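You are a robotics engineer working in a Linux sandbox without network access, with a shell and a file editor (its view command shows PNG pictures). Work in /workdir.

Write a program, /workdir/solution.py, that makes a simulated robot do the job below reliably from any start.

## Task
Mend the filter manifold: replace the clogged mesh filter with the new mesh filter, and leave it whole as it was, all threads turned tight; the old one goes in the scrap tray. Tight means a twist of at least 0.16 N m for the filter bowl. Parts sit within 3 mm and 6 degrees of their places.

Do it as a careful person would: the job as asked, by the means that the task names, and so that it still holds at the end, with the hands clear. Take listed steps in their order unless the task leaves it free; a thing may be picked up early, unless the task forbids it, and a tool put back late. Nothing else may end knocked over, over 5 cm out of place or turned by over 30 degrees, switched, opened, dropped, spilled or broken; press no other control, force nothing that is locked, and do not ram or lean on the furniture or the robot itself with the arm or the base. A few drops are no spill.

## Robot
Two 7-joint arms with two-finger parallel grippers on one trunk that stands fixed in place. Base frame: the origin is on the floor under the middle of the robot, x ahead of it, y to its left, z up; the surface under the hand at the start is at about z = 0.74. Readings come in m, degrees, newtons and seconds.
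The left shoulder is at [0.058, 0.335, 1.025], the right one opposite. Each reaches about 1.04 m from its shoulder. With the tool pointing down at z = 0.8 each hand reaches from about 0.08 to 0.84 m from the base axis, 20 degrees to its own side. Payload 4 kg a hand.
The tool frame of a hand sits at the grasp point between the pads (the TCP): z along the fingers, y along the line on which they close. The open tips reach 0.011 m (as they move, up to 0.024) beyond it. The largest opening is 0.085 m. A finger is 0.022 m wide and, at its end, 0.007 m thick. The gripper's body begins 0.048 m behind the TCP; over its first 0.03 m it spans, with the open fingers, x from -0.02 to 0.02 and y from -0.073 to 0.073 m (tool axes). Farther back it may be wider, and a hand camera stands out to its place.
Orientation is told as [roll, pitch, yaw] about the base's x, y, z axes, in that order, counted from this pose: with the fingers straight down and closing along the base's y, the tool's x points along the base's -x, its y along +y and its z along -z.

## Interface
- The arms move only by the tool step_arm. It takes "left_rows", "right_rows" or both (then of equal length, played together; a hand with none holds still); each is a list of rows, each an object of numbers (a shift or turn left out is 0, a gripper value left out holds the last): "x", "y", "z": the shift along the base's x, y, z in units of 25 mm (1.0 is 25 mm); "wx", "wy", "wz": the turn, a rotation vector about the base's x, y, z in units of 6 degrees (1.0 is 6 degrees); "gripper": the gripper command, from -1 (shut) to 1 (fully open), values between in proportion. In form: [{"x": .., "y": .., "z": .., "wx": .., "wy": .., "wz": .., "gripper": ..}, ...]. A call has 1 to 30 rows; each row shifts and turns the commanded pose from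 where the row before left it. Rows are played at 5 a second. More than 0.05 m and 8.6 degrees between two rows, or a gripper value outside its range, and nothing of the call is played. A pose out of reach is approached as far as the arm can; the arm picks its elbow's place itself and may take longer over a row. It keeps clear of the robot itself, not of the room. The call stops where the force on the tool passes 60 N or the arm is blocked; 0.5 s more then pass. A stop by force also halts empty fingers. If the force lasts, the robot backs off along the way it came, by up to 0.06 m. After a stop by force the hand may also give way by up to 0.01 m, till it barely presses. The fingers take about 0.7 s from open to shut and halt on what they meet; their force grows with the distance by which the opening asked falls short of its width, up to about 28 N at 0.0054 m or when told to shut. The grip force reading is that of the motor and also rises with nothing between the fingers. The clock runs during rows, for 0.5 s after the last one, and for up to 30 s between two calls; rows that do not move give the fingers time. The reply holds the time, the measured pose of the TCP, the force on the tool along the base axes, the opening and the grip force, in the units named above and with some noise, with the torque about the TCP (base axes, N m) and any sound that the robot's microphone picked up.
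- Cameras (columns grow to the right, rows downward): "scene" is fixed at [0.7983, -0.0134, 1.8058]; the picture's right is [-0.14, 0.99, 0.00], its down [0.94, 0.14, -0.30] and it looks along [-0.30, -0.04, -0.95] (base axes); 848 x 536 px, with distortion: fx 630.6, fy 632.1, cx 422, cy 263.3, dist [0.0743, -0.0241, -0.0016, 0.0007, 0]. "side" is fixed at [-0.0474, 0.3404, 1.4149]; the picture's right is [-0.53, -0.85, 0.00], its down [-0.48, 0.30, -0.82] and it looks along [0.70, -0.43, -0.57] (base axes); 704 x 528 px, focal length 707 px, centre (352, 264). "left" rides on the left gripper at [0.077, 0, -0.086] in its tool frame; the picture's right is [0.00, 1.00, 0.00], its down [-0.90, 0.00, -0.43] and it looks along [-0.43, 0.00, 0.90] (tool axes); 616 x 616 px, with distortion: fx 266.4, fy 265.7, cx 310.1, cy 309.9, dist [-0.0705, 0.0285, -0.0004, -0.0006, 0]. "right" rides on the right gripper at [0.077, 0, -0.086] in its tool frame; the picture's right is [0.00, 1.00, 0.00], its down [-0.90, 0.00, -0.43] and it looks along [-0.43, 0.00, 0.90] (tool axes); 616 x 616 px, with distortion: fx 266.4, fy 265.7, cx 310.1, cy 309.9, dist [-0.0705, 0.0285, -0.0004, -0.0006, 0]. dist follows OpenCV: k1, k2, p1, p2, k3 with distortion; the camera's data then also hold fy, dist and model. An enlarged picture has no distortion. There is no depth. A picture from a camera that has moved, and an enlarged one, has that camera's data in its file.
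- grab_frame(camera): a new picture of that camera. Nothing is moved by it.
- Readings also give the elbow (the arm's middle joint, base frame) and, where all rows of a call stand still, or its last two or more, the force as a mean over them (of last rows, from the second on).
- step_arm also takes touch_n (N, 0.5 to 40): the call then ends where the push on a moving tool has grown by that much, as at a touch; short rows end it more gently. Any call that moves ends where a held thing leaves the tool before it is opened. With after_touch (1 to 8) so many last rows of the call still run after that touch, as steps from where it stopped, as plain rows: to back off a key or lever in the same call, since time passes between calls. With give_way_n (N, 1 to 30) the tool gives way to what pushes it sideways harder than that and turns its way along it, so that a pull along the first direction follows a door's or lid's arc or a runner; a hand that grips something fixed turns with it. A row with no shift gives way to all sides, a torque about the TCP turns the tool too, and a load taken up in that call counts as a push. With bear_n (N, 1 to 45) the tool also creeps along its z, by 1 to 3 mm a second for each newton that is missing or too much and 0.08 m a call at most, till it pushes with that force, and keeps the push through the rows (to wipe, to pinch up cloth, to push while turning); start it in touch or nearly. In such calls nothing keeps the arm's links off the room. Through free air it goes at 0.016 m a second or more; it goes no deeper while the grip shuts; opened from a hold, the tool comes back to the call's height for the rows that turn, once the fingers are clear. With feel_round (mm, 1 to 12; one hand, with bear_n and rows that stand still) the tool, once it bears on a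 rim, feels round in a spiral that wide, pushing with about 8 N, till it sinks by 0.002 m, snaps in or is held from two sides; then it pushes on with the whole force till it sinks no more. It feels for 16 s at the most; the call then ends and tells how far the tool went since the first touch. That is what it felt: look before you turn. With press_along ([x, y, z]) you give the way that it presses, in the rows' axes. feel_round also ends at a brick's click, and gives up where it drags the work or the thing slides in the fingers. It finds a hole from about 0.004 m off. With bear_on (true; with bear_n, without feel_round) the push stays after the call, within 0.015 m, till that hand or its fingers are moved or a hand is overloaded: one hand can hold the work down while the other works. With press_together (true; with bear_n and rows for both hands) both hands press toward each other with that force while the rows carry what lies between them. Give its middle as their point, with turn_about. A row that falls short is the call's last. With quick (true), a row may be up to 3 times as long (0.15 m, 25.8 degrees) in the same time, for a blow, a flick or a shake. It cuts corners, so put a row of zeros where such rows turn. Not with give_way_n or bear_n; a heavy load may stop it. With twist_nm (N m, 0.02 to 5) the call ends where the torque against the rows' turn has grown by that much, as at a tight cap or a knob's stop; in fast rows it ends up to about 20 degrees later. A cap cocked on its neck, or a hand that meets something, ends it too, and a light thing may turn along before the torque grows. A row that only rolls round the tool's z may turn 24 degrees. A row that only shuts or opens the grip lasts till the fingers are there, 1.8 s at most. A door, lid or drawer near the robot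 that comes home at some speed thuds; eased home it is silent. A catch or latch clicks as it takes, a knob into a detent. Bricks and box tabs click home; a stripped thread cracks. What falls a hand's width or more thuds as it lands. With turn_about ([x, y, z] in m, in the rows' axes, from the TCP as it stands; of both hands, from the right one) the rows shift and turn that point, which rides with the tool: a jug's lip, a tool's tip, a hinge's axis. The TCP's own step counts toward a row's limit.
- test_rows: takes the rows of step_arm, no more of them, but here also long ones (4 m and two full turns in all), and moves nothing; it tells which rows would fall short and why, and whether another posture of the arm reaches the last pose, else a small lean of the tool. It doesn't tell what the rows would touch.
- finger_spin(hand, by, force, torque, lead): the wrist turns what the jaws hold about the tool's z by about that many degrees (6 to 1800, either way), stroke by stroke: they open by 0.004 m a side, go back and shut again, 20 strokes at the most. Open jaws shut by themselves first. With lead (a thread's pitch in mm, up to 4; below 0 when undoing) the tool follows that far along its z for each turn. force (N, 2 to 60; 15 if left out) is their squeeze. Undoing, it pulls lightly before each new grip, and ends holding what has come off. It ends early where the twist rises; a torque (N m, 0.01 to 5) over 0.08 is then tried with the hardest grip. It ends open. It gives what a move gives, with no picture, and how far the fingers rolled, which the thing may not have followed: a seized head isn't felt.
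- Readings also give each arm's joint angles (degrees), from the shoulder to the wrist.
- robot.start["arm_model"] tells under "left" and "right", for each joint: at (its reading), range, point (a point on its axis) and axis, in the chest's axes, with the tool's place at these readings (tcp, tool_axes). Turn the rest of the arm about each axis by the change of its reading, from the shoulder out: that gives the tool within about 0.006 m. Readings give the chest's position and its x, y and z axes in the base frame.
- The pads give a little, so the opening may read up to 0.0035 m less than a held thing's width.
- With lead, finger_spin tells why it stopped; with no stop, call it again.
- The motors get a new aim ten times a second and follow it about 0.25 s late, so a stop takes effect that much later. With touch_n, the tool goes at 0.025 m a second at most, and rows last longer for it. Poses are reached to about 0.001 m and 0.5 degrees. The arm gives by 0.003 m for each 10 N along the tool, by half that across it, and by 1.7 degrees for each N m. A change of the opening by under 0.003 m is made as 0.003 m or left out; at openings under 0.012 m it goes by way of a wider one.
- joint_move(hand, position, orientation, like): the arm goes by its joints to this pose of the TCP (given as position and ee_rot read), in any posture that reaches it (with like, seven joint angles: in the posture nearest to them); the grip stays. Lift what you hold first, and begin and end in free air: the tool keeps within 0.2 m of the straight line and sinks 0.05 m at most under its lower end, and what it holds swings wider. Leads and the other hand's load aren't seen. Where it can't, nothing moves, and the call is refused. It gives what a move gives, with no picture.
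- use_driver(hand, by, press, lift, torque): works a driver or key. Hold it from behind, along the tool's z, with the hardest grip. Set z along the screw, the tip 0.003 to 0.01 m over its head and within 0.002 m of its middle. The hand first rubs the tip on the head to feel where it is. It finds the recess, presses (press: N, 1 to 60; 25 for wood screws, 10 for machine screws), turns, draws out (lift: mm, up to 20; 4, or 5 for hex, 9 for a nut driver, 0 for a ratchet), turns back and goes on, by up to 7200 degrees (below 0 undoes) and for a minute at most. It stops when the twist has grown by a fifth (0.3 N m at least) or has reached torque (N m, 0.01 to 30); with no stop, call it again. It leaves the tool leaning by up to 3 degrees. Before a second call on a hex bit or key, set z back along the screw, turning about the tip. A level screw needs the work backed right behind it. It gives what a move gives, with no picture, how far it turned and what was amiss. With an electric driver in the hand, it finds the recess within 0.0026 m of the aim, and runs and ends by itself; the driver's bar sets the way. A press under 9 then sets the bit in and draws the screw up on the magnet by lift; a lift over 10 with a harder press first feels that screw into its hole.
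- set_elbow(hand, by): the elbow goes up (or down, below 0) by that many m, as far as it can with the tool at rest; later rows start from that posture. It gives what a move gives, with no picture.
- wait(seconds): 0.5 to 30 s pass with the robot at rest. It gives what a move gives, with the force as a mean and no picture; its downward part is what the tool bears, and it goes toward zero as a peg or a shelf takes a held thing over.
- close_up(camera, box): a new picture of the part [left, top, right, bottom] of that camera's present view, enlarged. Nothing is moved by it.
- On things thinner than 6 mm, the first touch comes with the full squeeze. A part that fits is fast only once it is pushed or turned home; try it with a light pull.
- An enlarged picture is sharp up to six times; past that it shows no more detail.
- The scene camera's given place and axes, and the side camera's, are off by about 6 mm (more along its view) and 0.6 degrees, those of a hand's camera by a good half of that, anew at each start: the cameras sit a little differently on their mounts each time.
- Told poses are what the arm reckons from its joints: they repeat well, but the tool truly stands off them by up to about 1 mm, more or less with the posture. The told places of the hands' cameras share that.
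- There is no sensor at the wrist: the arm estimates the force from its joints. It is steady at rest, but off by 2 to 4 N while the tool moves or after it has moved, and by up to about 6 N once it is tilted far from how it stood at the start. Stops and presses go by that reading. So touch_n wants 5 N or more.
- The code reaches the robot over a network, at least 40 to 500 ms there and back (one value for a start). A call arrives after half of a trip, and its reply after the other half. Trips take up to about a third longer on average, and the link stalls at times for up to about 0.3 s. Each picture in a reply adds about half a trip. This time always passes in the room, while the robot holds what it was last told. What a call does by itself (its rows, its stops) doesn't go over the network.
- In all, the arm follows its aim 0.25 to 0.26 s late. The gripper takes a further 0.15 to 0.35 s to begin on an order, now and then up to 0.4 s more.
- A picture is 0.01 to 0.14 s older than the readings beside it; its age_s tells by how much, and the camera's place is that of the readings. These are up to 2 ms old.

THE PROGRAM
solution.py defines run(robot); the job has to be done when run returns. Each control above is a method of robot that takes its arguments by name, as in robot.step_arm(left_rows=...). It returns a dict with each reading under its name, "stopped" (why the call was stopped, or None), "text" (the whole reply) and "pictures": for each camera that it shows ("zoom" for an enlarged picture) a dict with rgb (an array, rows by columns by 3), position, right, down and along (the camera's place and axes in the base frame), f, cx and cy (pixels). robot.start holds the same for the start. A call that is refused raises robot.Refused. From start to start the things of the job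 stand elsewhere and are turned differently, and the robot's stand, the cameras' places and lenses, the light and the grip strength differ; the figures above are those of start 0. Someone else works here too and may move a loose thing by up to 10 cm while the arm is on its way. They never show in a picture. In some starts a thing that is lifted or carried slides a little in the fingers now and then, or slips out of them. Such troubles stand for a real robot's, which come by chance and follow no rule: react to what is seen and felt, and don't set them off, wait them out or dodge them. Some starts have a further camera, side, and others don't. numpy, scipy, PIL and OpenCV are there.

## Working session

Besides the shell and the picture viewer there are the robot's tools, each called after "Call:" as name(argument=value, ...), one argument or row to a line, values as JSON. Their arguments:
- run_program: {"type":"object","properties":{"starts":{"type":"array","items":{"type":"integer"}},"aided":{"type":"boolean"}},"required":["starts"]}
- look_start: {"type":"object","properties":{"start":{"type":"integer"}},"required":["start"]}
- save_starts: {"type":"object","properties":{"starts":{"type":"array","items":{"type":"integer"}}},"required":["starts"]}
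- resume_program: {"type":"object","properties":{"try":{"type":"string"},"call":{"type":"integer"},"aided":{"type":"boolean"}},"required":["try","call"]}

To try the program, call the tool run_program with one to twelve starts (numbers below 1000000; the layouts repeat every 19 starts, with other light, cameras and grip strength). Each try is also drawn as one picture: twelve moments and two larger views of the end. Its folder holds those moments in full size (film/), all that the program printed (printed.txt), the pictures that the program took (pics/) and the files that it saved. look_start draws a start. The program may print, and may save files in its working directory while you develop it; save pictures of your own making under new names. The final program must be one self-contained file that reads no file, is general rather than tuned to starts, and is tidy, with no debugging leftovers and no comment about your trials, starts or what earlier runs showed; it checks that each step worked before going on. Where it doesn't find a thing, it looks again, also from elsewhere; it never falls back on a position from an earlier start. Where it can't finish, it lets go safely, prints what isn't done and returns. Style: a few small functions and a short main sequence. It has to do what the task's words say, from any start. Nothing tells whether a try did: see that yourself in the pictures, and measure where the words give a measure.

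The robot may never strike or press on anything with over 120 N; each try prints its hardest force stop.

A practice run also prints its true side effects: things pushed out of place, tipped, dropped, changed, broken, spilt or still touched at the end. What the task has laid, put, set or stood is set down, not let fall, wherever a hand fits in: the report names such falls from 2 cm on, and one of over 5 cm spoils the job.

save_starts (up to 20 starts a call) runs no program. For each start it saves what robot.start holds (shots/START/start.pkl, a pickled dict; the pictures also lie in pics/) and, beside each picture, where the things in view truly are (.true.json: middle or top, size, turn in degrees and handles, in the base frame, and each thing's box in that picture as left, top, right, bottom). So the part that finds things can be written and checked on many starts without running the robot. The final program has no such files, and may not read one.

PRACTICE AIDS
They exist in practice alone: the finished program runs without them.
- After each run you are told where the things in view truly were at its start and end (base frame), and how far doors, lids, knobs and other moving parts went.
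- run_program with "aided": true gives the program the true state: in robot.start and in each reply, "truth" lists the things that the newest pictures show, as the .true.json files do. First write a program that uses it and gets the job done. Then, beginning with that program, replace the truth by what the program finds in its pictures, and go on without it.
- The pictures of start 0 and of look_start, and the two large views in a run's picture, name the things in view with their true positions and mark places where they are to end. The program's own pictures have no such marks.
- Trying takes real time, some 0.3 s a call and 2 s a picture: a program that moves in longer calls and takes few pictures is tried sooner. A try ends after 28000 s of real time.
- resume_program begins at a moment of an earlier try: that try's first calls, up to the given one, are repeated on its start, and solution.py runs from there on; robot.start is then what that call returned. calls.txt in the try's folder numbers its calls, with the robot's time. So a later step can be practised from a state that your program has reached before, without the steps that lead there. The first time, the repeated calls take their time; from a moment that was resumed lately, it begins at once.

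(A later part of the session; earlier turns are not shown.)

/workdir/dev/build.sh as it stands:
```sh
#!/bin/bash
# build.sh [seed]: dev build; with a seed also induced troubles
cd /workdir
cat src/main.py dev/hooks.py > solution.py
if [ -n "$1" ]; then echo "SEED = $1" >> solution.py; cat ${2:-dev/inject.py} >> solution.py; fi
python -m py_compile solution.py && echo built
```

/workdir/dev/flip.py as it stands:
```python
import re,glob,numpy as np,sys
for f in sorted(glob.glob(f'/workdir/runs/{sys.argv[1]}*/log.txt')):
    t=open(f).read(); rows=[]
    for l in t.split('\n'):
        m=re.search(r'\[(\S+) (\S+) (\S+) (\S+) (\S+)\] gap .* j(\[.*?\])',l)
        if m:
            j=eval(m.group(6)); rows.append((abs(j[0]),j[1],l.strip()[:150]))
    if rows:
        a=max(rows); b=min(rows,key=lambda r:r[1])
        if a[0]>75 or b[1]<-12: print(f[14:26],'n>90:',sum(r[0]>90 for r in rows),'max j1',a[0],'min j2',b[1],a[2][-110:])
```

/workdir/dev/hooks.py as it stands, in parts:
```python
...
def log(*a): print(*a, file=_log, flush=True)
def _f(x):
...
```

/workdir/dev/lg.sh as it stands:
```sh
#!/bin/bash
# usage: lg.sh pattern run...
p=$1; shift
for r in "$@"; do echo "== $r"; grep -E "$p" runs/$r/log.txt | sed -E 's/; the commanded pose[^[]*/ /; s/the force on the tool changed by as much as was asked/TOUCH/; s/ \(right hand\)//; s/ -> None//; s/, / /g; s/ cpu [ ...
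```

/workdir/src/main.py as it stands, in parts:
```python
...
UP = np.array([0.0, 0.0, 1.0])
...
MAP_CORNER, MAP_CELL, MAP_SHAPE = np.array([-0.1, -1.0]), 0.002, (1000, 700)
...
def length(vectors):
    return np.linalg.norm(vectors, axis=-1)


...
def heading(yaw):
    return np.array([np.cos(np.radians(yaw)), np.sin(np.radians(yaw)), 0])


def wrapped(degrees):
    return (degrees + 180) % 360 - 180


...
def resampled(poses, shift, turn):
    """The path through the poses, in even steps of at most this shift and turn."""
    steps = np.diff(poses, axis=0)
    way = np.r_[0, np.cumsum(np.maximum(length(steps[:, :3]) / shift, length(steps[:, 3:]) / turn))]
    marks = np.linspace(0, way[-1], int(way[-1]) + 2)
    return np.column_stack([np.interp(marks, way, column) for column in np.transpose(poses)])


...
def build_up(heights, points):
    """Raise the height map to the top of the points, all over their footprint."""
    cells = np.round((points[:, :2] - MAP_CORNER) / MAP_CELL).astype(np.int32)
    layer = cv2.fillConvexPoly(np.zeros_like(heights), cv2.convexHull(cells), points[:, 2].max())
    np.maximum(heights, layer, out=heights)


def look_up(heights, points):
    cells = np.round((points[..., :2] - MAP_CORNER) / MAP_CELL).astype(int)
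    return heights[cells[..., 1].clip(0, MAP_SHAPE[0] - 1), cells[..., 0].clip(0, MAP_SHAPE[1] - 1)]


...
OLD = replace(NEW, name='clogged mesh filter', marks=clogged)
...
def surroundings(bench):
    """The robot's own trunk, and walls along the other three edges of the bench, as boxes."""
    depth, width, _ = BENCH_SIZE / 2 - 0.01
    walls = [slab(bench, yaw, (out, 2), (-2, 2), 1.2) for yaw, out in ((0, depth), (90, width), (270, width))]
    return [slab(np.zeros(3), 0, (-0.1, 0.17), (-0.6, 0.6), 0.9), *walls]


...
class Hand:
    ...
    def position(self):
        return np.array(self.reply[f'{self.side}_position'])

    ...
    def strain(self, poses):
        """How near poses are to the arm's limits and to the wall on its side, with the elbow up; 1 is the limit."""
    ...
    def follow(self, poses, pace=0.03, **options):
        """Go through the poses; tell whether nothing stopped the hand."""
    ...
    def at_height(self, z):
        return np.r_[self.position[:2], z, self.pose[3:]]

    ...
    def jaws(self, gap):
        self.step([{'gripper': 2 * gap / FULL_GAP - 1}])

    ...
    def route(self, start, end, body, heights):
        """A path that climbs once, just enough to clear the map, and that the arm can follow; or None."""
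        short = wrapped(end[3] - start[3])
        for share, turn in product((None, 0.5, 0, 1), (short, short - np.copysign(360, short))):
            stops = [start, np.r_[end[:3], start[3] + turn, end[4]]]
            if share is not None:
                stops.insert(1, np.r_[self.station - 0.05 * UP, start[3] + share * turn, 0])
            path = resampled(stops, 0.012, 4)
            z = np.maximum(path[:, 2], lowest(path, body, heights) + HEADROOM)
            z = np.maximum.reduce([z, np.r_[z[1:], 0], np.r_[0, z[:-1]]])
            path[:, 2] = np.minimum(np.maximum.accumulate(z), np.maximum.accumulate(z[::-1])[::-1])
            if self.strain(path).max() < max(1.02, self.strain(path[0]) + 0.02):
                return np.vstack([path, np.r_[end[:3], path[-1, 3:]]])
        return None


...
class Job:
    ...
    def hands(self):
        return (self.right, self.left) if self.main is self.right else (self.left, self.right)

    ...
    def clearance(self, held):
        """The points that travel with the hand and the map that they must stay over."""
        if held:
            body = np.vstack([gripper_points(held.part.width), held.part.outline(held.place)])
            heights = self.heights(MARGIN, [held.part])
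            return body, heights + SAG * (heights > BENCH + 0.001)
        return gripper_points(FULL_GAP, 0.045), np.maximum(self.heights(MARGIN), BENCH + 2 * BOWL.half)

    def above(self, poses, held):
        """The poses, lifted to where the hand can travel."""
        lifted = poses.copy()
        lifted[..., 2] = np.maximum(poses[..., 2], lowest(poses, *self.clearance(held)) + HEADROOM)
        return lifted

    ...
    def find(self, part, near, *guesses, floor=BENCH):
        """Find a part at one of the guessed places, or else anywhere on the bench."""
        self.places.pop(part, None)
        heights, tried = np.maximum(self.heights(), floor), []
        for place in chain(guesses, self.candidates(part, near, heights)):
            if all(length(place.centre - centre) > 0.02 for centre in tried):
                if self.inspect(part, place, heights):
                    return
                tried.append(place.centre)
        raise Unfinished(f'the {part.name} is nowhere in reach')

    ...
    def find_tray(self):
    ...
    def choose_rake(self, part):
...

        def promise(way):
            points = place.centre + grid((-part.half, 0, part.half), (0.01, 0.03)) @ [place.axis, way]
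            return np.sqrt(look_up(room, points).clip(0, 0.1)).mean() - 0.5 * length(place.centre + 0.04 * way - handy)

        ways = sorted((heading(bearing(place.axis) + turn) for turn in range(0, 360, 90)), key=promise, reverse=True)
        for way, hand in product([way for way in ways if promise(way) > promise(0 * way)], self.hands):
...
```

```bash
cd /workdir && grep -c "no way" runs/036*/log.txt runs/032*/log.txt; cat > dev/t33.py <<'E'
import sys,importlib.util,numpy as np,pickle,time
from itertools import product
def load(p,n):
    sp=importlib.util.spec_from_file_location(n,p); m=importlib.util.module_from_spec(sp); sys.modules[n]=m; sp.loader.exec_module(m); return m
A=load('/workdir/src/main_v19.py','a'); B=load('/workdir/src/main.py','b')
class R: start=pickle.load(open('/workdir/shots/12/start.pkl','rb'))
def job(M):
    j=M.Job(R); j.bench=np.array([.6,-.085,.74])
    for h in j.hands: h.wall=h.sign*j.bench[1]+.7
    for c in M.surroundings(j.bench): M.build_up(j.fixtures,c)
    return j
ja,jb=job(A),job(B); cl=jb.clearance(None); rng=np.random.default_rng(0)
P=np.c_[rng.uniform(.2,.8,6000),rng.uniform(-.75,.3,6000),rng.choice([.88,.9,1.0],6000),rng.uniform(-180,180,6000),rng.uniform(-40,40,6000)]
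Q=jb.above(P,None); Q=Q[(Q[:,2]<P[:,2]+.05)&(jb.hand.strain(Q)<=1)]
pairs=list(zip(Q[:250],Q[250:500]))
def route(h,start,end,vias):
    M=B; short=M.wrapped(end[3]-start[3])
    for via,turn in product(vias,(short,short-np.copysign(360,short))):
        stops=[start,np.r_[end[:3],start[3]+turn,end[4]]]
        if via is not None: stops.insert(1,np.r_[via[0],start[3]+via[1]*turn,0])
        path=M.resampled(stops,.012,4)
        if h.strain(path).max()<max(1.02,h.strain(path[0])+.02): return path
st=np.array([.48,-.15,.95])
def vs(*pts): return [None]+[(np.array(p),s) for p in pts for s in (.5,0,1)]
print('old',sum(route(ja.hand,a,b,vs(st)) is None for a,b in pairs),'of',len(pairs))
for name,v in dict(st=vs(st),far=vs([.55,-.3,.95]),far2=vs([.58,-.335,.95]),far3=vs([.55,-.2,.93]),two=vs(st,[.56,-.42,.95]),two2=vs(st,[.58,-.335,.95]),two3=vs(st,[.5,-.45,.95])).items():
    print(name,sum(route(jb.hand,a,b,v) is None for a,b in pairs))
E
python dev/t33.py
```

```text
runs/036_start0/log.txt:0
runs/036_start11/log.txt:2
runs/036_start12/log.txt:0
runs/036_start188/log.txt:0
runs/036_start42/log.txt:10
runs/036_start47/log.txt:4
runs/036_start79/log.txt:0
runs/036_start9/log.txt:5
runs/032_start0/log.txt:0
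runs/032_start188/log.txt:2
runs/032_start5/log.txt:0
runs/032_start9/log.txt:2
old 0 of 250
st 0
far 0
far2 0
far3 0
two 0
two2 0
two3 0
```

```bash
cd /workdir && cat >> dev/t33.py <<'E'
print(len(Q)); a=np.array([.2796,-.6913,.9933,-40,20]); b=np.array([.4119,.2046,1.006,-255,10])
print(jb.hand.strain(a),jb.hand.strain(b),route(jb.hand,a,b,vs(st)) is None, jb.hand.route(a,b,*cl) is None)
P=np.c_[rng.uniform(.15,.36,20000),rng.uniform(-.75,-.2,20000),rng.choice([.88,.99,1.0],20000),rng.uniform(-180,180,20000),rng.uniform(-40,40,20000)]
H=jb.above(P[:6000],None); H=H[(H[:,2]<P[:6000,2]+.05)&(jb.hand.strain(H)<=1)]; print(len(H))
pairs=list(zip(H[:200],Q[:200]))+list(zip(Q[:200],H[200:400]))
print('old',sum(route(ja.hand,a,b,vs(st)) is None for a,b in pairs),'of',len(pairs))
for name,v in dict(st=vs(st),far=vs([.55,-.3,.95]),far2=vs([.58,-.335,.95]),far3=vs([.55,-.2,.93]),two=vs(st,[.56,-.42,.95]),two2=vs(st,[.58,-.335,.95]),two3=vs(st,[.5,-.45,.95]),two4=vs(st,[.55,-.48,.95])).items():
    print(name,sum(route(jb.hand,a,b,v) is None for a,b in pairs))
E
python dev/t33.py | tail -12
```

```text
2622
0.9384337924184079 0.9122084527516788 True True
1431
old 2 of 400
st 30
far 8
far2 5
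far3 12
two 5
two2 5
two3 5
two4 3
```

```bash
cd /workdir && python - <<'E'
s=open('src/main.py').read()
old=s[s.index("        short = wrapped(end[3] - start[3])"):s.index("            path = resampled(stops, 0.012, 4)")]
new='''        short = wrapped(end[3] - start[3])
        detours = product((self.station - 0.05 * UP, [0.56, 0.45 * self.sign, 0.95]), (0.5, 0, 1))
        for (via, share), turn in product([(None, 0), *detours], (short, short - np.copysign(360, short))):
            stops = [start, np.r_[end[:3], start[3] + turn, end[4]]]
            if via is not None:
                stops.insert(1, np.r_[via, start[3] + share * turn, 0])
'''
open('src/main.py','w').write(s.replace(old,new))
E
cat >> dev/t33.py <<'E'
print('real route', jb.hand.route(a,b,*cl) is None, sum(jb.hand.route(a,b,*cl) is None for a,b in pairs[::3]), 'of', len(pairs[::3]))
E
python dev/t33.py | tail -1; awk 'length>120' src/main.py; diff src/main_v19.py src/main.py; cat dev/inject.py
```

```text
real route False 3 of 134
463a464,468
>     def vote(view):
>         rgb = blur(view.rgb, 2)
>         washed_out = rgb[..., 1] > 0.95 * rgb[..., 1].max()
>         return view.sample(np.where(is_green(rgb, 1.11), view.free, -view.free * ~washed_out), cells)
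> 
466d470
<     votes = sum(v.sample(np.where(is_green(blur(v.rgb, 2), 1.11), v.free, -v.free), cells) for v in views)
468c472
<     scores = cv2.matchTemplate(votes.clip(-1, 1), top, cv2.TM_CCORR)
---
>     scores = cv2.matchTemplate(sum(map(vote, views)).clip(-1, 1), top, cv2.TM_CCORR)
543a548
>         self.wall = np.inf  # how far the room reaches to this side
571c576
<         """How hard poses are on the arm's reach and wrist, with the elbow up; 1 is the limit."""
---
>         """How near poses are to the arm's limits and to the wall on its side, with the elbow up; 1 is the limit."""
573c578,579
<         line = poses[..., :3] - 0.3095 * axes[..., 2] - self.shoulder
---
>         wrist = poses[..., :3] - 0.3095 * axes[..., 2]
>         line = wrist - self.shoulder
578c584,586
<         return np.maximum.reduce([1 + 2 * (reach - 0.72), 1 + 2 * (0.33 - reach), 1 + 4 * (0.2 - length(line[..., :2])),
---
>         ahead = np.cross(line - 0.3143 * forearm, sideways)[..., 2]  # an elbow right over the shoulder can flip it
>         return np.maximum.reduce([1 + 2 * (reach - 0.72), 1 + 2 * (0.33 - reach), 1 + 6 * (0.03 - ahead),
>                                   1 + 6 * (self.sign * wrist[..., 1] + 0.1 - self.wall),
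678c686,687
<         for share, turn in product((None, 0.5, 0, 1), (short, short - np.copysign(360, short))):
---
>         detours = product((self.station - 0.05 * UP, [0.56, 0.45 * self.sign, 0.95]), (0.5, 0, 1))
>         for (via, share), turn in product([(None, 0), *detours], (short, short - np.copysign(360, short))):
680,681c689,690
<             if share is not None:
<                 stops.insert(1, np.r_[self.station - 0.05 * UP, start[3] + share * turn, 0])
---
>             if via is not None:
>                 stops.insert(1, np.r_[via, start[3] + share * turn, 0])
983a993,994
>         for hand in self.hands:
>             hand.wall = hand.sign * self.bench[1] + BENCH_SIZE[1] / 2


# ======== practice-only troubles, to exercise the recovery
_I = dict(budget=None, drops=0, rng=None)
P_DROP, MAX_DROPS, P_OFF, P_MOVED, P_RAKE = 0.35, 2, 0.1, 0.03, 0.0
def _rng():
    if _I['rng'] is None: _I['rng'] = np.random.default_rng(int(abs(_S['job'].hands[0].robot.start['right_position'][0]) * 1e4) + SEED)
    return _I['rng']
_pick = Job.pick
def _pick2(self, part, plan):
    _pick(self, part, plan)
    _I['budget'] = int(_rng().integers(8, 17)) if _rng().random() < (0.6 if part is OLD else 0.15 if part is BOWL else P_DROP) and _I['drops'] < MAX_DROPS else None
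Job.pick = _pick2
def _inject(robot, k):
    j = _S['job']; key = j.hand.side + '_rows'
    if not j.held or _I['budget'] is None or len(k) > 1 or key not in k: return None
    rows = k[key]; n = _I['budget']
    if len(rows) <= n: _I['budget'] -= len(rows); return None
    _I['budget'] = None; _I['drops'] += 1
    r = robot.step_arm(**{key: rows[:n] + [dict(rows[n], gripper=2 * (j.held.part.width + 0.007) / FULL_GAP - 1)] + rows[n + 1:n + 3]})
    r = robot.step_arm(**{key: [{'gripper': -1}]}); r['stopped'] = 'INJECTED drop of ' + j.held.part.name
    t = [t for t in robot.grab_frame(camera='scene').get('truth', []) if t['name'] == j.held.part.name]
    log('DROP', j.held.part.name, t and (t[0]['centre'], t[0]['tilt'], t[0]['yaw']))
    return r
_cg = Job.check_grip
def _cg2(self):
    _cg(self)
    if length((self.hand.position - self.axis)[:2]) < 0.03 and _rng().random() < P_OFF:
        d = heading(_rng().uniform(0, 360)) * _rng().uniform(0.0035, 0.006); log('OFFSET', _f(d))
        self.held = Hold(self.held.part, Place(self.held.place.centre + d @ self.hand.axes, self.held.place.axis))
Job.check_grip = _cg2
_ch = Job.choose
def _ch2(self, part, goal):
    if not self.is_on_stem(part) and _rng().random() < P_MOVED:
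        d = heading(_rng().uniform(130, 300)) * _rng().uniform(0.02, 0.1); log('MOVED', part.name, _f(d))
        self.places[part] = Place(self.places[part].centre + d, self.places[part].axis)
    if not self.places[part].stands and part not in _I.setdefault('raked', set()):
        _I['raked'].add(part)
        if _rng().random() < P_RAKE and not goal.has(part) and self.choose_rake(part)[0]: log('FORCED no plan'); return None, None
    return _ch(self, part, goal)
Job.choose = _ch2
```

```bash
cd /workdir && cp src/main.py src/main_v20.py && dev/build.sh 77 dev/inject.py
```

```text
built
```

Call:
run_program(
  starts=[194,195,196,197,198,199,200,201,202,203,204,205],
)

```text
start 194: the program ran to its end; ended at 656 s after 295 calls; force stops 0; side effects: none; picture: runs/037_start194/film.png
truly, at the start (base frame, m): new mesh filter middle [0.459, -0.132, 0.778], turned 12.0 degrees; filter bowl middle [0.525, -0.085, 0.841], turned -90.0 degrees; scrap tray top [0.545, 0.145, 0.743], turned -90.0 degrees; scrap tray middle [0.545, 0.145, 0.755], turned -90.0 degrees
truly, at the end (base frame, m): new mesh filter middle [0.526, -0.085, 0.826], turned -3.0 degrees; filter bowl middle [0.525, -0.085, 0.841], turned -88.0 degrees; clogged mesh filter middle [0.545, 0.144, 0.782], turned -90.0 degrees; scrap tray top [0.545, 0.145, 0.743], turned -90.0 degrees
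Trying again: the filter spring slipped out.
Done: the new filter is in, the bowl is tight and the old filter is in the scrap tray.

start 195: the program ran to its end; ended at 1280 s after 843 calls; force stops 0; side effects: mf spring on the floor; picture: runs/037_start195/film.png
truly, at the start (base frame, m): new mesh filter middle [0.683, -0.271, 0.778], turned -27.0 degrees; filter bowl middle [0.625, -0.035, 0.841], turned -90.0 degrees; scrap tray top [0.645, 0.195, 0.743], turned -90.0 degrees; scrap tray middle [0.645, 0.195, 0.755], turned -90.0 degrees
truly, at the end (base frame, m): new mesh filter middle [0.625, -0.035, 0.826], turned -27.0 degrees; filter bowl middle [0.476, -0.096, 0.793], turned -132.0 degrees; clogged mesh filter middle [0.64, 0.195, 0.757], turned -90.0 degrees; scrap tray top [0.645, 0.195, 0.743], turned -90.0 degrees
Trying again: the clogged mesh filter slipped out.
Trying again: the filter spring slipped out.
Stopped: the filter spring is nowhere in reach. Not done: fit the new filter, the spring and the bowl, turned tight.

start 196: the program ran to its end; ended at 710 s after 374 calls; force stops 0; side effects: none; picture: runs/037_start196/film.png
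truly, at the start (base frame, m): new mesh filter middle [0.812, -0.29, 0.778], turned 50.0 degrees; filter bowl middle [0.625, -0.035, 0.841], turned -90.0 degrees; scrap tray top [0.645, 0.195, 0.743], turned -90.0 degrees; scrap tray middle [0.645, 0.195, 0.755], turned -90.0 degrees
truly, at the end (base frame, m): new mesh filter middle [0.625, -0.034, 0.826], turned 11.0 degrees; filter bowl middle [0.625, -0.035, 0.841], turned -132.0 degrees; clogged mesh filter middle [0.62, 0.17, 0.782], turned -60.0 degrees; scrap tray top [0.645, 0.195, 0.743], turned -90.0 degrees
Trying again: the new mesh filter slipped out.
Trying again: the filter bowl is not at its place.
Done: the new filter is in, the bowl is tight and the old filter is in the scrap tray.

start 197: the program ran to its end; ended at 535 s after 282 calls; force stops 0; side effects: none; picture: runs/037_start197/film.png
truly, at the start (base frame, m): new mesh filter middle [0.648, -0.253, 0.778], turned 30.0 degrees; filter bowl middle [0.575, -0.135, 0.841], turned -90.0 degrees; scrap tray top [0.595, 0.095, 0.743], turned -90.0 degrees; scrap tray middle [0.595, 0.095, 0.755], turned -90.0 degrees
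truly, at the end (base frame, m): new mesh filter middle [0.575, -0.135, 0.826], turned 30.0 degrees; filter bowl middle [0.575, -0.135, 0.841], turned -84.0 degrees; clogged mesh filter middle [0.596, 0.096, 0.782], turned -90.0 degrees; scrap tray top [0.595, 0.095, 0.743], turned -90.0 degrees
Done: the new filter is in, the bowl is tight and the old filter is in the scrap tray.

start 198: the program ran to its end; ended at 565 s after 279 calls; force stops 0; side effects: none; picture: runs/037_start198/film.png
truly, at the start (base frame, m): new mesh filter middle [0.634, -0.174, 0.778], turned 2.0 degrees; filter bowl middle [0.575, 0.015, 0.841], turned -90.0 degrees; scrap tray top [0.595, 0.245, 0.743], turned -90.0 degrees; scrap tray middle [0.595, 0.245, 0.755], turned -90.0 degrees; leaflet middle [0.822, 0.133, 0.873], turned -90.0 degrees
truly, at the end (base frame, m): new mesh filter middle [0.574, 0.016, 0.826], turned 1.0 degrees; filter bowl middle [0.575, 0.015, 0.841], turned -133.0 degrees; clogged mesh filter middle [0.571, 0.22, 0.782], turned -60.0 degrees; scrap tray top [0.595, 0.245, 0.743], turned -90.0 degrees
Done: the new filter is in, the bowl is tight and the old filter is in the scrap tray.

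start 199: the program ran to its end; ended at 697 s after 380 calls; force stops 0; side effects: none; picture: runs/037_start199/film.png
truly, at the start (base frame, m): new mesh filter middle [0.487, -0.078, 0.778], turned 74.0 degrees; filter bowl middle [0.525, 0.015, 0.841], turned -90.0 degrees; scrap tray top [0.545, 0.245, 0.743], turned -90.0 degrees; leaflet middle [0.747, -0.08, 0.873], turned -91.0 degrees; scrap tray middle [0.545, 0.245, 0.755], turned -90.0 degrees
truly, at the end (base frame, m): new mesh filter middle [0.525, 0.015, 0.826], turned 89.0 degrees; filter bowl middle [0.525, 0.015, 0.841], turned -98.0 degrees; clogged mesh filter middle [0.548, 0.243, 0.757], turned -15.0 degrees; scrap tray top [0.545, 0.244, 0.743], turned -90.0 degrees
Trying again: the clogged mesh filter slipped out.
Trying again: the clogged mesh filter slipped out.
Trying again: the filter bowl is not at its place.
Done: the new filter is in, the bowl is tight and the old filter is in the scrap tray.

start 200: the program ran to its end; ended at 1094 s after 517 calls; force stops 0; side effects: none; picture: runs/037_start200/film.png
truly, at the start (base frame, m): new mesh filter middle [0.602, -0.118, 0.778], turned 69.0 degrees; filter bowl middle [0.675, -0.135, 0.841], turned -90.0 degrees; scrap tray top [0.695, 0.095, 0.743], turned -90.0 degrees
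truly, at the end (base frame, m): new mesh filter middle [0.675, -0.134, 0.826], turned 69.0 degrees; filter bowl middle [0.675, -0.135, 0.841], turned -132.0 degrees; clogged mesh filter middle [0.656, 0.079, 0.757], turned 162.0 degrees; scrap tray top [0.695, 0.095, 0.743], turned -90.0 degrees
Trying again: the filter bowl slipped out.
Trying again: the filter bowl is still on its thread.
Trying again: the clogged mesh filter slipped out.
Trying again: the arm has no way to get there.
Trying again: the clogged mesh filter slipped out.
Trying again: the clogged mesh filter slipped out.
Done: the new filter is in, the bowl is tight and the old filter is in the scrap tray.

start 201: the program ran to its end; ended at 594 s after 318 calls; force stops 0; side effects: none; picture: runs/037_start201/film.png
truly, at the start (base frame, m): new mesh filter middle [0.648, -0.151, 0.778], turned -133.0 degrees; filter bowl middle [0.575, -0.135, 0.841], turned -90.0 degrees; scrap tray top [0.595, 0.095, 0.743], turned -90.0 degrees; scrap tray middle [0.595, 0.095, 0.755], turned -90.0 degrees
truly, at the end (base frame, m): new mesh filter middle [0.576, -0.135, 0.826], turned -133.0 degrees; filter bowl middle [0.575, -0.135, 0.841], turned -84.0 degrees; clogged mesh filter middle [0.594, 0.095, 0.782], turned -90.0 degrees; scrap tray top [0.595, 0.095, 0.743], turned -90.0 degrees
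Trying again: the filter spring slipped out.
Trying again: the filter spring slipped out.
Done: the new filter is in, the bowl is tight and the old filter is in the scrap tray.

start 202: the program ran to its end; ended at 1760 s after 752 calls; force stops 0; side effects: none; picture: runs/037_start202/film.png
truly, at the start (base frame, m): new mesh filter middle [0.693, -0.14, 0.778], turned 12.0 degrees; filter bowl middle [0.575, 0.065, 0.841], turned -90.0 degrees; scrap tray top [0.595, 0.295, 0.743], turned -90.0 degrees; scrap tray middle [0.595, 0.295, 0.755], turned -90.0 degrees
truly, at the end (base frame, m): new mesh filter middle [0.693, -0.14, 0.778], turned 12.0 degrees; filter spring middle [0.395, 0.034, 0.75], turned -90.0 degrees; filter bowl middle [0.456, -0.055, 0.793], turned -127.0 degrees; clogged mesh filter middle [0.557, 0.236, 0.757], turned -177.0 degrees; scrap tray top [0.596, 0.265, 0.743], turned -81.0 degrees
Trying again: the clogged mesh filter slipped out.
Trying again: the clogged mesh filter slipped out.
Trying again: something is in the way of the clogged mesh filter.
Trying again: something is in the way of the clogged mesh filter.
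Trying again: something is in the way of the clogged mesh filter.
Trying again: something is in the way of the clogged mesh filter.
Trying again: something is in the way of the clogged mesh filter.
Trying again: something is in the way of the clogged mesh filter.
Trying again: something is in the way of the clogged mesh filter.
Trying again: something is in the way of the clogged mesh filter.
Trying again: something is in the way of the clogged mesh filter.
Trying again: something is in the way of the clogged mesh filter.
Trying again: something is in the way of the clogged mesh filter.
Trying again: something is in the way of the clogged mesh filter.
Stopped: the clogged mesh filter is not in the scrap tray. Not done: put the clogged filter in the scrap tray; fit the new filter, the spring and the bowl, turned tight.

start 203: the program ran to its end; ended at 854 s after 403 calls; force stops 0; side effects: none; picture: runs/037_start203/film.png
truly, at the start (base frame, m): new mesh filter middle [0.529, -0.175, 0.778], turned -7.0 degrees; filter bowl middle [0.625, 0.015, 0.841], turned -90.0 degrees; scrap tray top [0.645, 0.245, 0.743], turned -90.0 degrees; scrap tray middle [0.645, 0.245, 0.755], turned -90.0 degrees
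truly, at the end (base frame, m): new mesh filter middle [0.625, 0.016, 0.826], turned -8.0 degrees; filter bowl middle [0.625, 0.015, 0.841], turned -134.0 degrees; clogged mesh filter middle [0.653, 0.245, 0.757], turned 105.0 degrees; scrap tray top [0.645, 0.246, 0.743], turned -90.0 degrees
Trying again: the filter spring slipped out.
Trying again: the clogged mesh filter slipped out.
Trying again: the clogged mesh filter is not at its place.
Done: the new filter is in, the bowl is tight and the old filter is in the scrap tray.

start 204: the program ran to its end; ended at 807 s after 444 calls; force stops 0; side effects: none; picture: runs/037_start204/film.png
truly, at the start (base frame, m): new mesh filter middle [0.534, -0.131, 0.778], turned -97.0 degrees; filter bowl middle [0.525, -0.035, 0.841], turned -90.0 degrees; scrap tray top [0.545, 0.195, 0.743], turned -90.0 degrees; scrap tray middle [0.545, 0.195, 0.755], turned -90.0 degrees
truly, at the end (base frame, m): new mesh filter middle [0.525, -0.035, 0.826], turned -49.0 degrees; filter bowl middle [0.525, -0.035, 0.841], turned -105.0 degrees; clogged mesh filter middle [0.524, 0.195, 0.757], turned -179.0 degrees; scrap tray top [0.545, 0.195, 0.743], turned -90.0 degrees
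Trying again: the clogged mesh filter slipped out.
Trying again: the clogged mesh filter is not at its place.
Trying again: the new mesh filter did not come to rest where it should.
Trying again: the new mesh filter slipped out.
Trying again: the filter bowl is not at its place.
Done: the new filter is in, the bowl is tight and the old filter is in the scrap tray.

start 205: the program ran to its end; ended at 665 s after 345 calls; force stops 0; side effects: none; picture: runs/037_start205/film.png
truly, at the start (base frame, m): new mesh filter middle [0.387, -0.07, 0.778], turned -49.0 degrees; filter bowl middle [0.525, -0.035, 0.841], turned -90.0 degrees; scrap tray top [0.545, 0.195, 0.743], turned -90.0 degrees
truly, at the end (base frame, m): new mesh filter middle [0.525, -0.035, 0.826], turned -62.0 degrees; filter bowl middle [0.525, -0.035, 0.841], turned -136.0 degrees; clogged mesh filter middle [0.545, 0.17, 0.782], turned -90.0 degrees; scrap tray top [0.545, 0.195, 0.743], turned -90.0 degrees
Trying again: the filter bowl slipped out.
Trying again: the filter spring slipped out.
Done: the new filter is in, the bowl is tight and the old filter is in the scrap tray.
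```

```bash
cd /workdir && cp src/main.py solution.py && W=200 dev/lg.sh 'DROP|no way|did not get|CRASH|Traceback' $(cd runs; ls -d 037*) | cut -c1-220 | head -70; python dev/flip.py 037
```

```text
== 037_start194
DROP filter spring []
== 037_start195
DROP clogged mesh filter []
DROP filter spring []
== 037_start196
DROP new mesh filter []
== 037_start197
== 037_start198
== 037_start199
DROP clogged mesh filter []
DROP clogged mesh filter []
== 037_start200
DROP clogged mesh filter []
637 travel [.6783 .0962 .8279 15 6] -> EXC the arm has no way to get there [.6784 .0962 .8313 15 10] gap 0.0256 F[-0.5 0.2 0.0] j[25 75 -59 30 62 80 143]
637/797 set_down [.6703 .0942 .743] 15 90 -> EXC the arm has no way to get there 
DROP clogged mesh filter []
== 037_start201
DROP filter spring []
DROP filter spring []
== 037_start202
DROP clogged mesh filter []
DROP clogged mesh filter []
== 037_start203
DROP filter spring []
DROP clogged mesh filter []
== 037_start204
DROP clogged mesh filter []
DROP new mesh filter []
== 037_start205
DROP filter bowl []
DROP filter spring []
```

```bash
cd /workdir && cmp src/main.py solution.py && echo installed; grep -n -E "DROP|STOP|choose|pick|rake|find_tray|recover|lower|set_down|recognise|set_anew|make_room|survey" runs/037_start202/log.txt | cut -c1-250 | sed -n '18,90p'
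```

```text
installed
50:325/407 find_tray  -> None  cpu 0.2
51:325/410 choose clogged in the scrap tray -> (right,([.5722 .0649 .8439 . 20],0.0498,[.5702 .2947 .743],30,0))  cpu 2.6
54: 340/424 lower [.5722 .0649 .8439 . 20] -> 0.001119 [.5718 .0652 .845 -.2 20] gap 0.0499 F[0.4, 0.1, 2.2] j[26, 52, -36, 76, 54, 55, 102] cpu 0.0
55:342/426 pick clogged ([.5722 .0649 .8439 . 20],0.0498,[.5702 .2947 .743],30,0) -> None gap 0.0265 cpu 0.2
56:DROP clogged mesh filter []
57:      STOP step_arm INJECTED drop of clogged mesh filter   [.5703 .156 .9106] [-1.4, -0.4, 0.4] -0.14
59:349/435 set_down [.5702 .2947 .743] 30 0 -> EXC the clogged mesh filter slipped out  cpu 0.1
68:      recognise #31 P([.5573 .191 .7533]|[.39 .92 .]) belief 0.85 [(0.84, 1.0), (0.86, 1.0), (0.82, 1.0), (0.69, 1.0)] 
71:389/484 recover clogged -> None  cpu 6.2
72:389/490 choose clogged in the scrap tray -> (right,([.5601 .1976 .7691 67 20],0.0498,[.5702 .2697 .743],75,90))  cpu 4.6
75: 411/506 lower [.5601 .1976 .7691 67 20] -> -0.001373 [.5597 .1972 .7677 67 20] gap 0.0499 F[1.0, -1.8, 1.9] j[40, 61, -6, 63, -4, 38, -153] cpu 0.0
76:413/508 pick clogged ([.5601 .1976 .7691 67 20],0.0498,[.5702 .2697 .743],75,90) -> None gap 0.0255 cpu 0.2
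79:DROP clogged mesh filter []
80:      STOP step_arm INJECTED drop of clogged mesh filter   [.5719 .2765 .8259] [1.1, -0.8, -1.0] 0.2
82:424/525 set_down [.5702 .2697 .743] 75 90 -> EXC the clogged mesh filter slipped out  cpu 0.5
92:      recognise #43 P([.5434 .2817 .7577]|[.11 .99 .09]) belief 0.79 [(0.55, 1.0), (0.81, 1.0), (0.76, 1.0), (0.25, 1.0)] 
95:491/603 recover clogged -> None  cpu 6.8
96: 491/608 choose clogged in the scrap tray -> (None,None)  cpu 4.3
97:  491/608 choose_rake clogged -> (right,arr(5, 5))  cpu 0.6
99:   509/623 lower [.5431 .2792 .7939 83 30] -> 0.002279 [.5428 .2797 .7962 83 30] gap 0.0000 F[-0.6, -0.3, 3.5] j[38, 64, -16, 55, -8, 38, -134] cpu 0.0
105:      recognise #47 P([.5536 .2788 .7567]|[-.13 -.99 -.]) belief 0.79 [(0.76, 1.0), (0.82, 1.0), (0.67, 1.0), (0.4, 1.0)] 
107:  550/679 rake clogged arr(5, 5) -> None  cpu 4.8
108: 550/679 make_room clogged -> True  cpu 5.4
109: 550/683 choose clogged in the scrap tray -> (None,None)  cpu 4.2
110:  550/684 choose_rake clogged -> (left,arr(5, 5))  cpu 1.0
115:   617/758 lower [.5615 .3368 .7827 -98 15] -> -0.001031 [.5611 .3363 .7817 -98 15] gap 0.0000 F[-0.5, -1.8, -0.4] j[-28, 52, -32, 90, 14, 48, -86] cpu 0.0
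121:      recognise #56 P([.5577 .1633 .7729]|[.02 .91 -.42]) belief 0.38 [(0.31, 1.0), (0.23, 1.0), (0.36, 1.0), (0.4, 1.0)] 
129:      recognise #61 P([.5581 .2341 .7534]|[-.08 1.000 .]) belief 0.67 [(0.85, 1.0), (0.49, 1.0), (0.5, 1.0), (0.35, 1.0)] 
131:  708/860 rake clogged arr(5, 5) -> None  cpu 11.3
132: 708/860 make_room clogged -> True  cpu 13.2
133: 708/862 choose clogged in the scrap tray -> (right,([.5602 .2063 .7691 -86 -20],0.0498,[.5702 .2947 .743],270,90))  cpu 1.9
136:      STOP step_arm stopped in row 23 (right hand): the force on the tool changed by as much as was asked; the commanded pose now lies on the row's line, as far along as    [.5616 .2067 .7927] [0.3, -1.3, 2.0] 0.11
137:      STOP step_arm stopped in row 3 (right hand): the force on the tool changed by as much as was asked; the commanded pose now lies on the row's line, as far along as t   [.5615 .2066 .7929] [1.9, -0.8, 2.3] 0.12
138:  733/880 lower [.5602 .2063 .7691 -86 -20] -> 0.0238 [.5615 .2066 .7929 -86 -20] gap 0.0504 F[1.9, -0.8, 2.3] j[31, 67, -26, 49, 10, 55, 49] cpu 0.0
139: 733/880 pick clogged ([.5602 .2063 .7691 -86 -20],0.0498,[.5702 .2947 .743],270,90) -> EXC something is in the way of the clogged mesh filter gap 0.0504 cpu 0.3
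148:      recognise #68 P([.5541 .2321 .7578]|[.06 -1.000 .]) belief 0.83 [(0.85, 1.0), (0.82, 1.0), (0.76, 1.0), (0.54, 1.0)] 
151: 777/925 recover clogged -> None  cpu 4.6
152:777/925 set_anew clogged in the scrap tray -> None  cpu 33.7
153:777/929 choose clogged in the scrap tray -> (right,([.5557 .2042 .7735 -87 -20],0.0498,[.5702 .2947 .743],270,90))  cpu 3.9
156:      STOP step_arm stopped in row 23 (right hand): the force on the tool changed by as much as was asked; the commanded pose now lies on the row's line, as far along as    [.5564 .2029 .793] [0.4, -1.1, 2.4] 0.11
157:      STOP step_arm stopped in row 3 (right hand): the force on the tool changed by as much as was asked; the commanded pose now lies on the row's line, as far along as t   [.5564 .2038 .7931] [0.7, -0.5, 1.3] 0.02
158: 802/948 lower [.5557 .2042 .7735 -87 -20] -> 0.01958 [.5564 .2038 .7931 -87 -20] gap 0.0504 F[0.7, -0.5, 1.3] j[34, 64, -19, 51, 1, 53, 52] cpu 0.0
159:802/948 pick clogged ([.5557 .2042 .7735 -87 -20],0.0498,[.5702 .2947 .743],270,90) -> EXC something is in the way of the clogged mesh filter gap 0.0504 cpu 0.2
168:      recognise #75 P([.5542 .2338 .7579]|[-.05 1.000 .]) belief 0.80 [(0.81, 1.0), (0.79, 1.0), (0.72, 1.0), (0.53, 1.0)] 
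171:845/996 recover clogged -> None  cpu 5.6
172:845/1000 choose clogged in the scrap tray -> (right,([.5555 .206 .7737 -87 -20],0.0498,[.5702 .2947 .743],270,90))  cpu 3.7
174:      STOP step_arm stopped in row 23 (right hand): the force on the tool changed by as much as was asked; the commanded pose now lies on the row's line, as far along as    [.5564 .2067 .7932] [0.5, 0.4, 1.1] 0.07
175:      STOP step_arm stopped in row 3 (right hand): the force on the tool changed by as much as was asked; the commanded pose now lies on the row's line, as far along as t   [.5565 .206 .7932] [-0.1, -0.1, 1.1] 0.1
176: 870/1022 lower [.5555 .206 .7737 -87 -20] -> 0.01955 [.5565 .206 .7932 -87 -20] gap 0.0504 F[-0.1, -0.1, 1.1] j[36, 64, -12, 51, -7, 54, 56] cpu 0.0
177:870/1022 pick clogged ([.5555 .206 .7737 -87 -20],0.0498,[.5702 .2947 .743],270,90) -> EXC something is in the way of the clogged mesh filter gap 0.0504 cpu 0.2
186:      recognise #81 P([.5547 .2341 .7581]|[.05 -1.000 -.]) belief 0.81 [(0.82, 1.0), (0.81, 1.0), (0.73, 1.0), (0.54, 1.0)] 
189:914/1073 recover clogged -> None  cpu 4.6
190:914/1076 choose clogged in the scrap tray -> (right,([.556 .2063 .7738 -87 -20],0.0498,[.5702 .2947 .743],270,90))  cpu 2.6
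192:      STOP step_arm stopped in row 23 (right hand): the force on the tool changed by as much as was asked; the commanded pose now lies on the row's line, as far along as    [.5566 .2059 .7932] [0.7, -1.7, 2.7] 0.12
193:      STOP step_arm stopped in row 3 (right hand): the force on the tool changed by as much as was asked; the commanded pose now lies on the row's line, as far along as t   [.5564 .2059 .7932] [0.0, -1.0, 1.2] 0.1
194: 935/1092 lower [.556 .2063 .7738 -87 -20] -> 0.0194 [.5564 .2059 .7932 -87 -20] gap 0.0504 F[0.0, -1.0, 1.2] j[39, 63, -4, 52, -15, 54, 60] cpu 0.0
195:935/1092 pick clogged ([.556 .2063 .7738 -87 -20],0.0498,[.5702 .2947 .743],270,90) -> EXC something is in the way of the clogged mesh filter gap 0.0504 cpu 0.1
204:      recognise #87 P([.5557 .2357 .758]|[-.05 1.000 .]) belief 0.81 [(0.82, 1.0), (0.79, 1.0), (0.72, 1.0), (0.54, 1.0)] 
207:982/1139 recover clogged -> None  cpu 5.7
208:982/1141 choose clogged in the scrap tray -> (left,([.5569 .2108 .7714 -87 .],0.0498,[.5952 .2947 .743],270,90))  cpu 2.0
213:      STOP step_arm stopped in row 22 (left hand): the force on the tool changed by as much as was asked; the commanded pose now lies on the row's line, as far along as t   [.5579 .2113 .7908] [0.2, -0.7, 2.3] -0.13
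214:      STOP step_arm stopped in row 2 (left hand): the force on the tool changed by as much as was asked; the commanded pose now lies on the row's line, as far along as th   [.5576 .2108 .791] [0.7, -0.5, 1.8] -0.06
215: 1023/1177 lower [.5569 .2108 .7714 -87 .] -> 0.01961 [.5576 .2108 .791 -88 -.1] gap 0.0504 F[0.7, -0.5, 1.8] j[18, 44, 8, 92, -8, 44, -99] cpu 0.0
216:1023/1177 pick clogged ([.5569 .2108 .7714 -87 .],0.0498,[.5952 .2947 .743],270,90) -> EXC something is in the way of the clogged mesh filter gap 0.0504 cpu 0.3
227:      recognise #94 P([.5556 .2354 .7581]|[.05 -1.000 -.]) belief 0.82 [(0.82, 1.0), (0.81, 1.0), (0.73, 1.0), (0.54, 1.0)] 
230:1086/1253 recover clogged -> None  cpu 5.6
231:1086/1255 choose clogged in the scrap tray -> (right,([.5569 .2076 .7738 -87 -20],0.0498,[.5702 .2947 .743],270,90))  cpu 1.5
233:      STOP step_arm stopped in row 22 (right hand): the force on the tool changed by as much as was asked; the commanded pose now lies on the row's line, as far along as    [.5567 .2074 .7932] [1.1, 0.2, 2.1] 0.08
234:      STOP step_arm stopped in row 3 (right hand): the force on the tool changed by as much as was asked; the commanded pose now lies on the row's line, as far along as t   [.5569 .2073 .7932] [1.5, -0.7, 1.3] 0.14
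235: 1108/1277 lower [.5569 .2076 .7738 -87 -20] -> 0.01937 [.5569 .2073 .7932 -88 -20] gap 0.0504 F[1.5, -0.7, 1.3] j[35, 64, -15, 51, -2, 53, 53] cpu 0.0
236:1108/1277 pick clogged ([.5569 .2076 .7738 -87 -20],0.0498,[.5702 .2947 .743],270,90) -> EXC something is in the way of the clogged mesh filter gap 0.0504 cpu 0.1
245:      recognise #100 P([.5562 .2363 .7582]|[.05 -1.000 -.]) belief 0.81 [(0.81, 1.0), (0.8, 1.0), (0.75, 1.0), (0.53, 1.0)] 
248:1154/1335 recover clogged -> None  cpu 4.6
```

View /workdir/runs/037_start202/film.png

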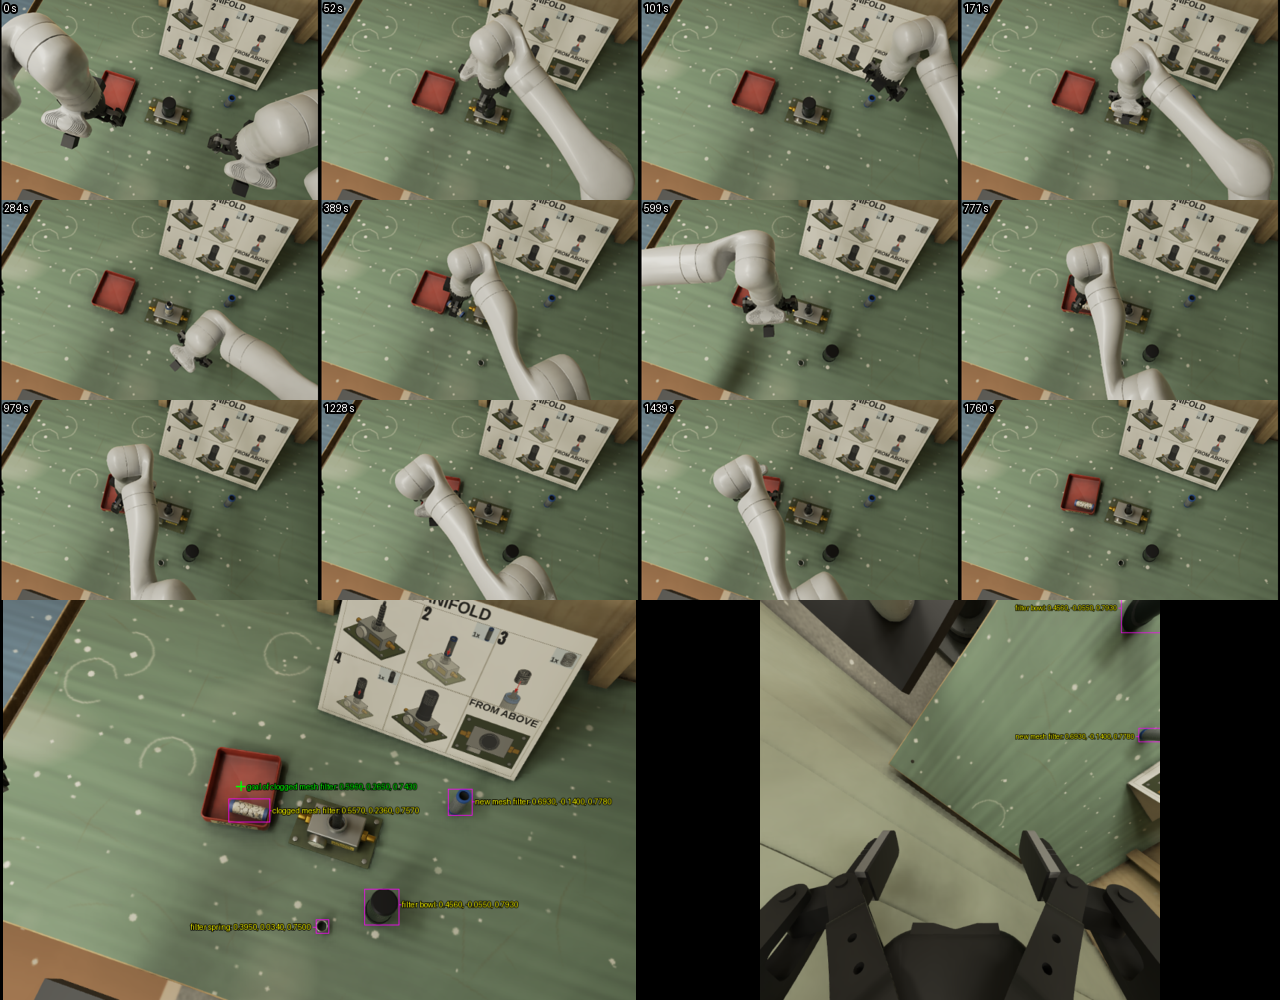

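```bash
cd /workdir && python - <<'E'
s=open('src/main.py').read()
s=s.replace('''        def promise(way):
            points = place.centre''','''        def promise(way):
            ahead = place.centre + np.outer(part.half + np.arange(0, 0.05, MAP_CELL), way)
            if abs(way @ place.axis) > 0.7 and look_up(room, ahead).min() == 0:  # its end would shove something
                return -np.inf
            points = place.centre''')
s=s.replace('''        self.places.pop(part, None)
        heights, tried =''','''        self.places.pop(part, None)
        if part is OLD:  # the tray may have shifted as well
            with suppress(Unfinished):
                self.find_tray()
        heights, tried =''')
open('src/main.py','w').write(s)
E
diff src/main_v20.py src/main.py; awk 'length>120' src/main.py
cat > dev/inject3.py <<'E'


# ======== practice-only troubles round the tray: a stale tray place, and the old filter let fall over the tray
_I = dict(rng=None, stale=0, drops=0)
def _rng():
    if _I['rng'] is None: _I['rng'] = np.random.default_rng(int(abs(_S['job'].hands[0].robot.start['right_position'][0]) * 1e4) + SEED)
    return _I['rng']
_ch = Job.choose
def _ch2(self, part, goal):
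    if part is OLD and not _I['stale']:
        _I['stale'] = 1
        if _rng().random() < 0.45:
            d = heading(_rng().choice([90, 180, 135])) * _rng().uniform(0.05, 0.08); log('STALE', _f(d))
            self.tray = (self.tray[0] + d, *self.tray[1:]); _I['drops'] = 1
    return _ch(self, part, goal)
Job.choose = _ch2
_cg = Job.check_grip
def _cg2(self):
    if self.held.part is OLD and _I['drops'] < 1 and length((self.hand.position - self.tray[0])[:2]) < 0.06:
        _I['drops'] += 1; log('DROP over tray')
        self.hand.follow([self.hand.pose + [0, 0, 0.02, 0, _rng().choice([-25, 25])]])
        self.hand.jaws(0.04); self.hand.follow([self.hand.at_height(self.hand.position[2] + 0.03)]); self.hand.jaws(0)
    _cg(self)
Job.check_grip = _cg2
E
cp src/main.py src/main_v21.py; dev/build.sh 5 dev/inject3.py
```

```text
943a944,946
>         if part is OLD:  # the tray may have shifted as well
>             with suppress(Unfinished):
>                 self.find_tray()
1086a1090,1092
>             ahead = place.centre + np.outer(part.half + np.arange(0, 0.05, MAP_CELL), way)
>             if abs(way @ place.axis) > 0.7 and look_up(room, ahead).min() == 0:  # its end would shove something
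>                 return -np.inf
built
```

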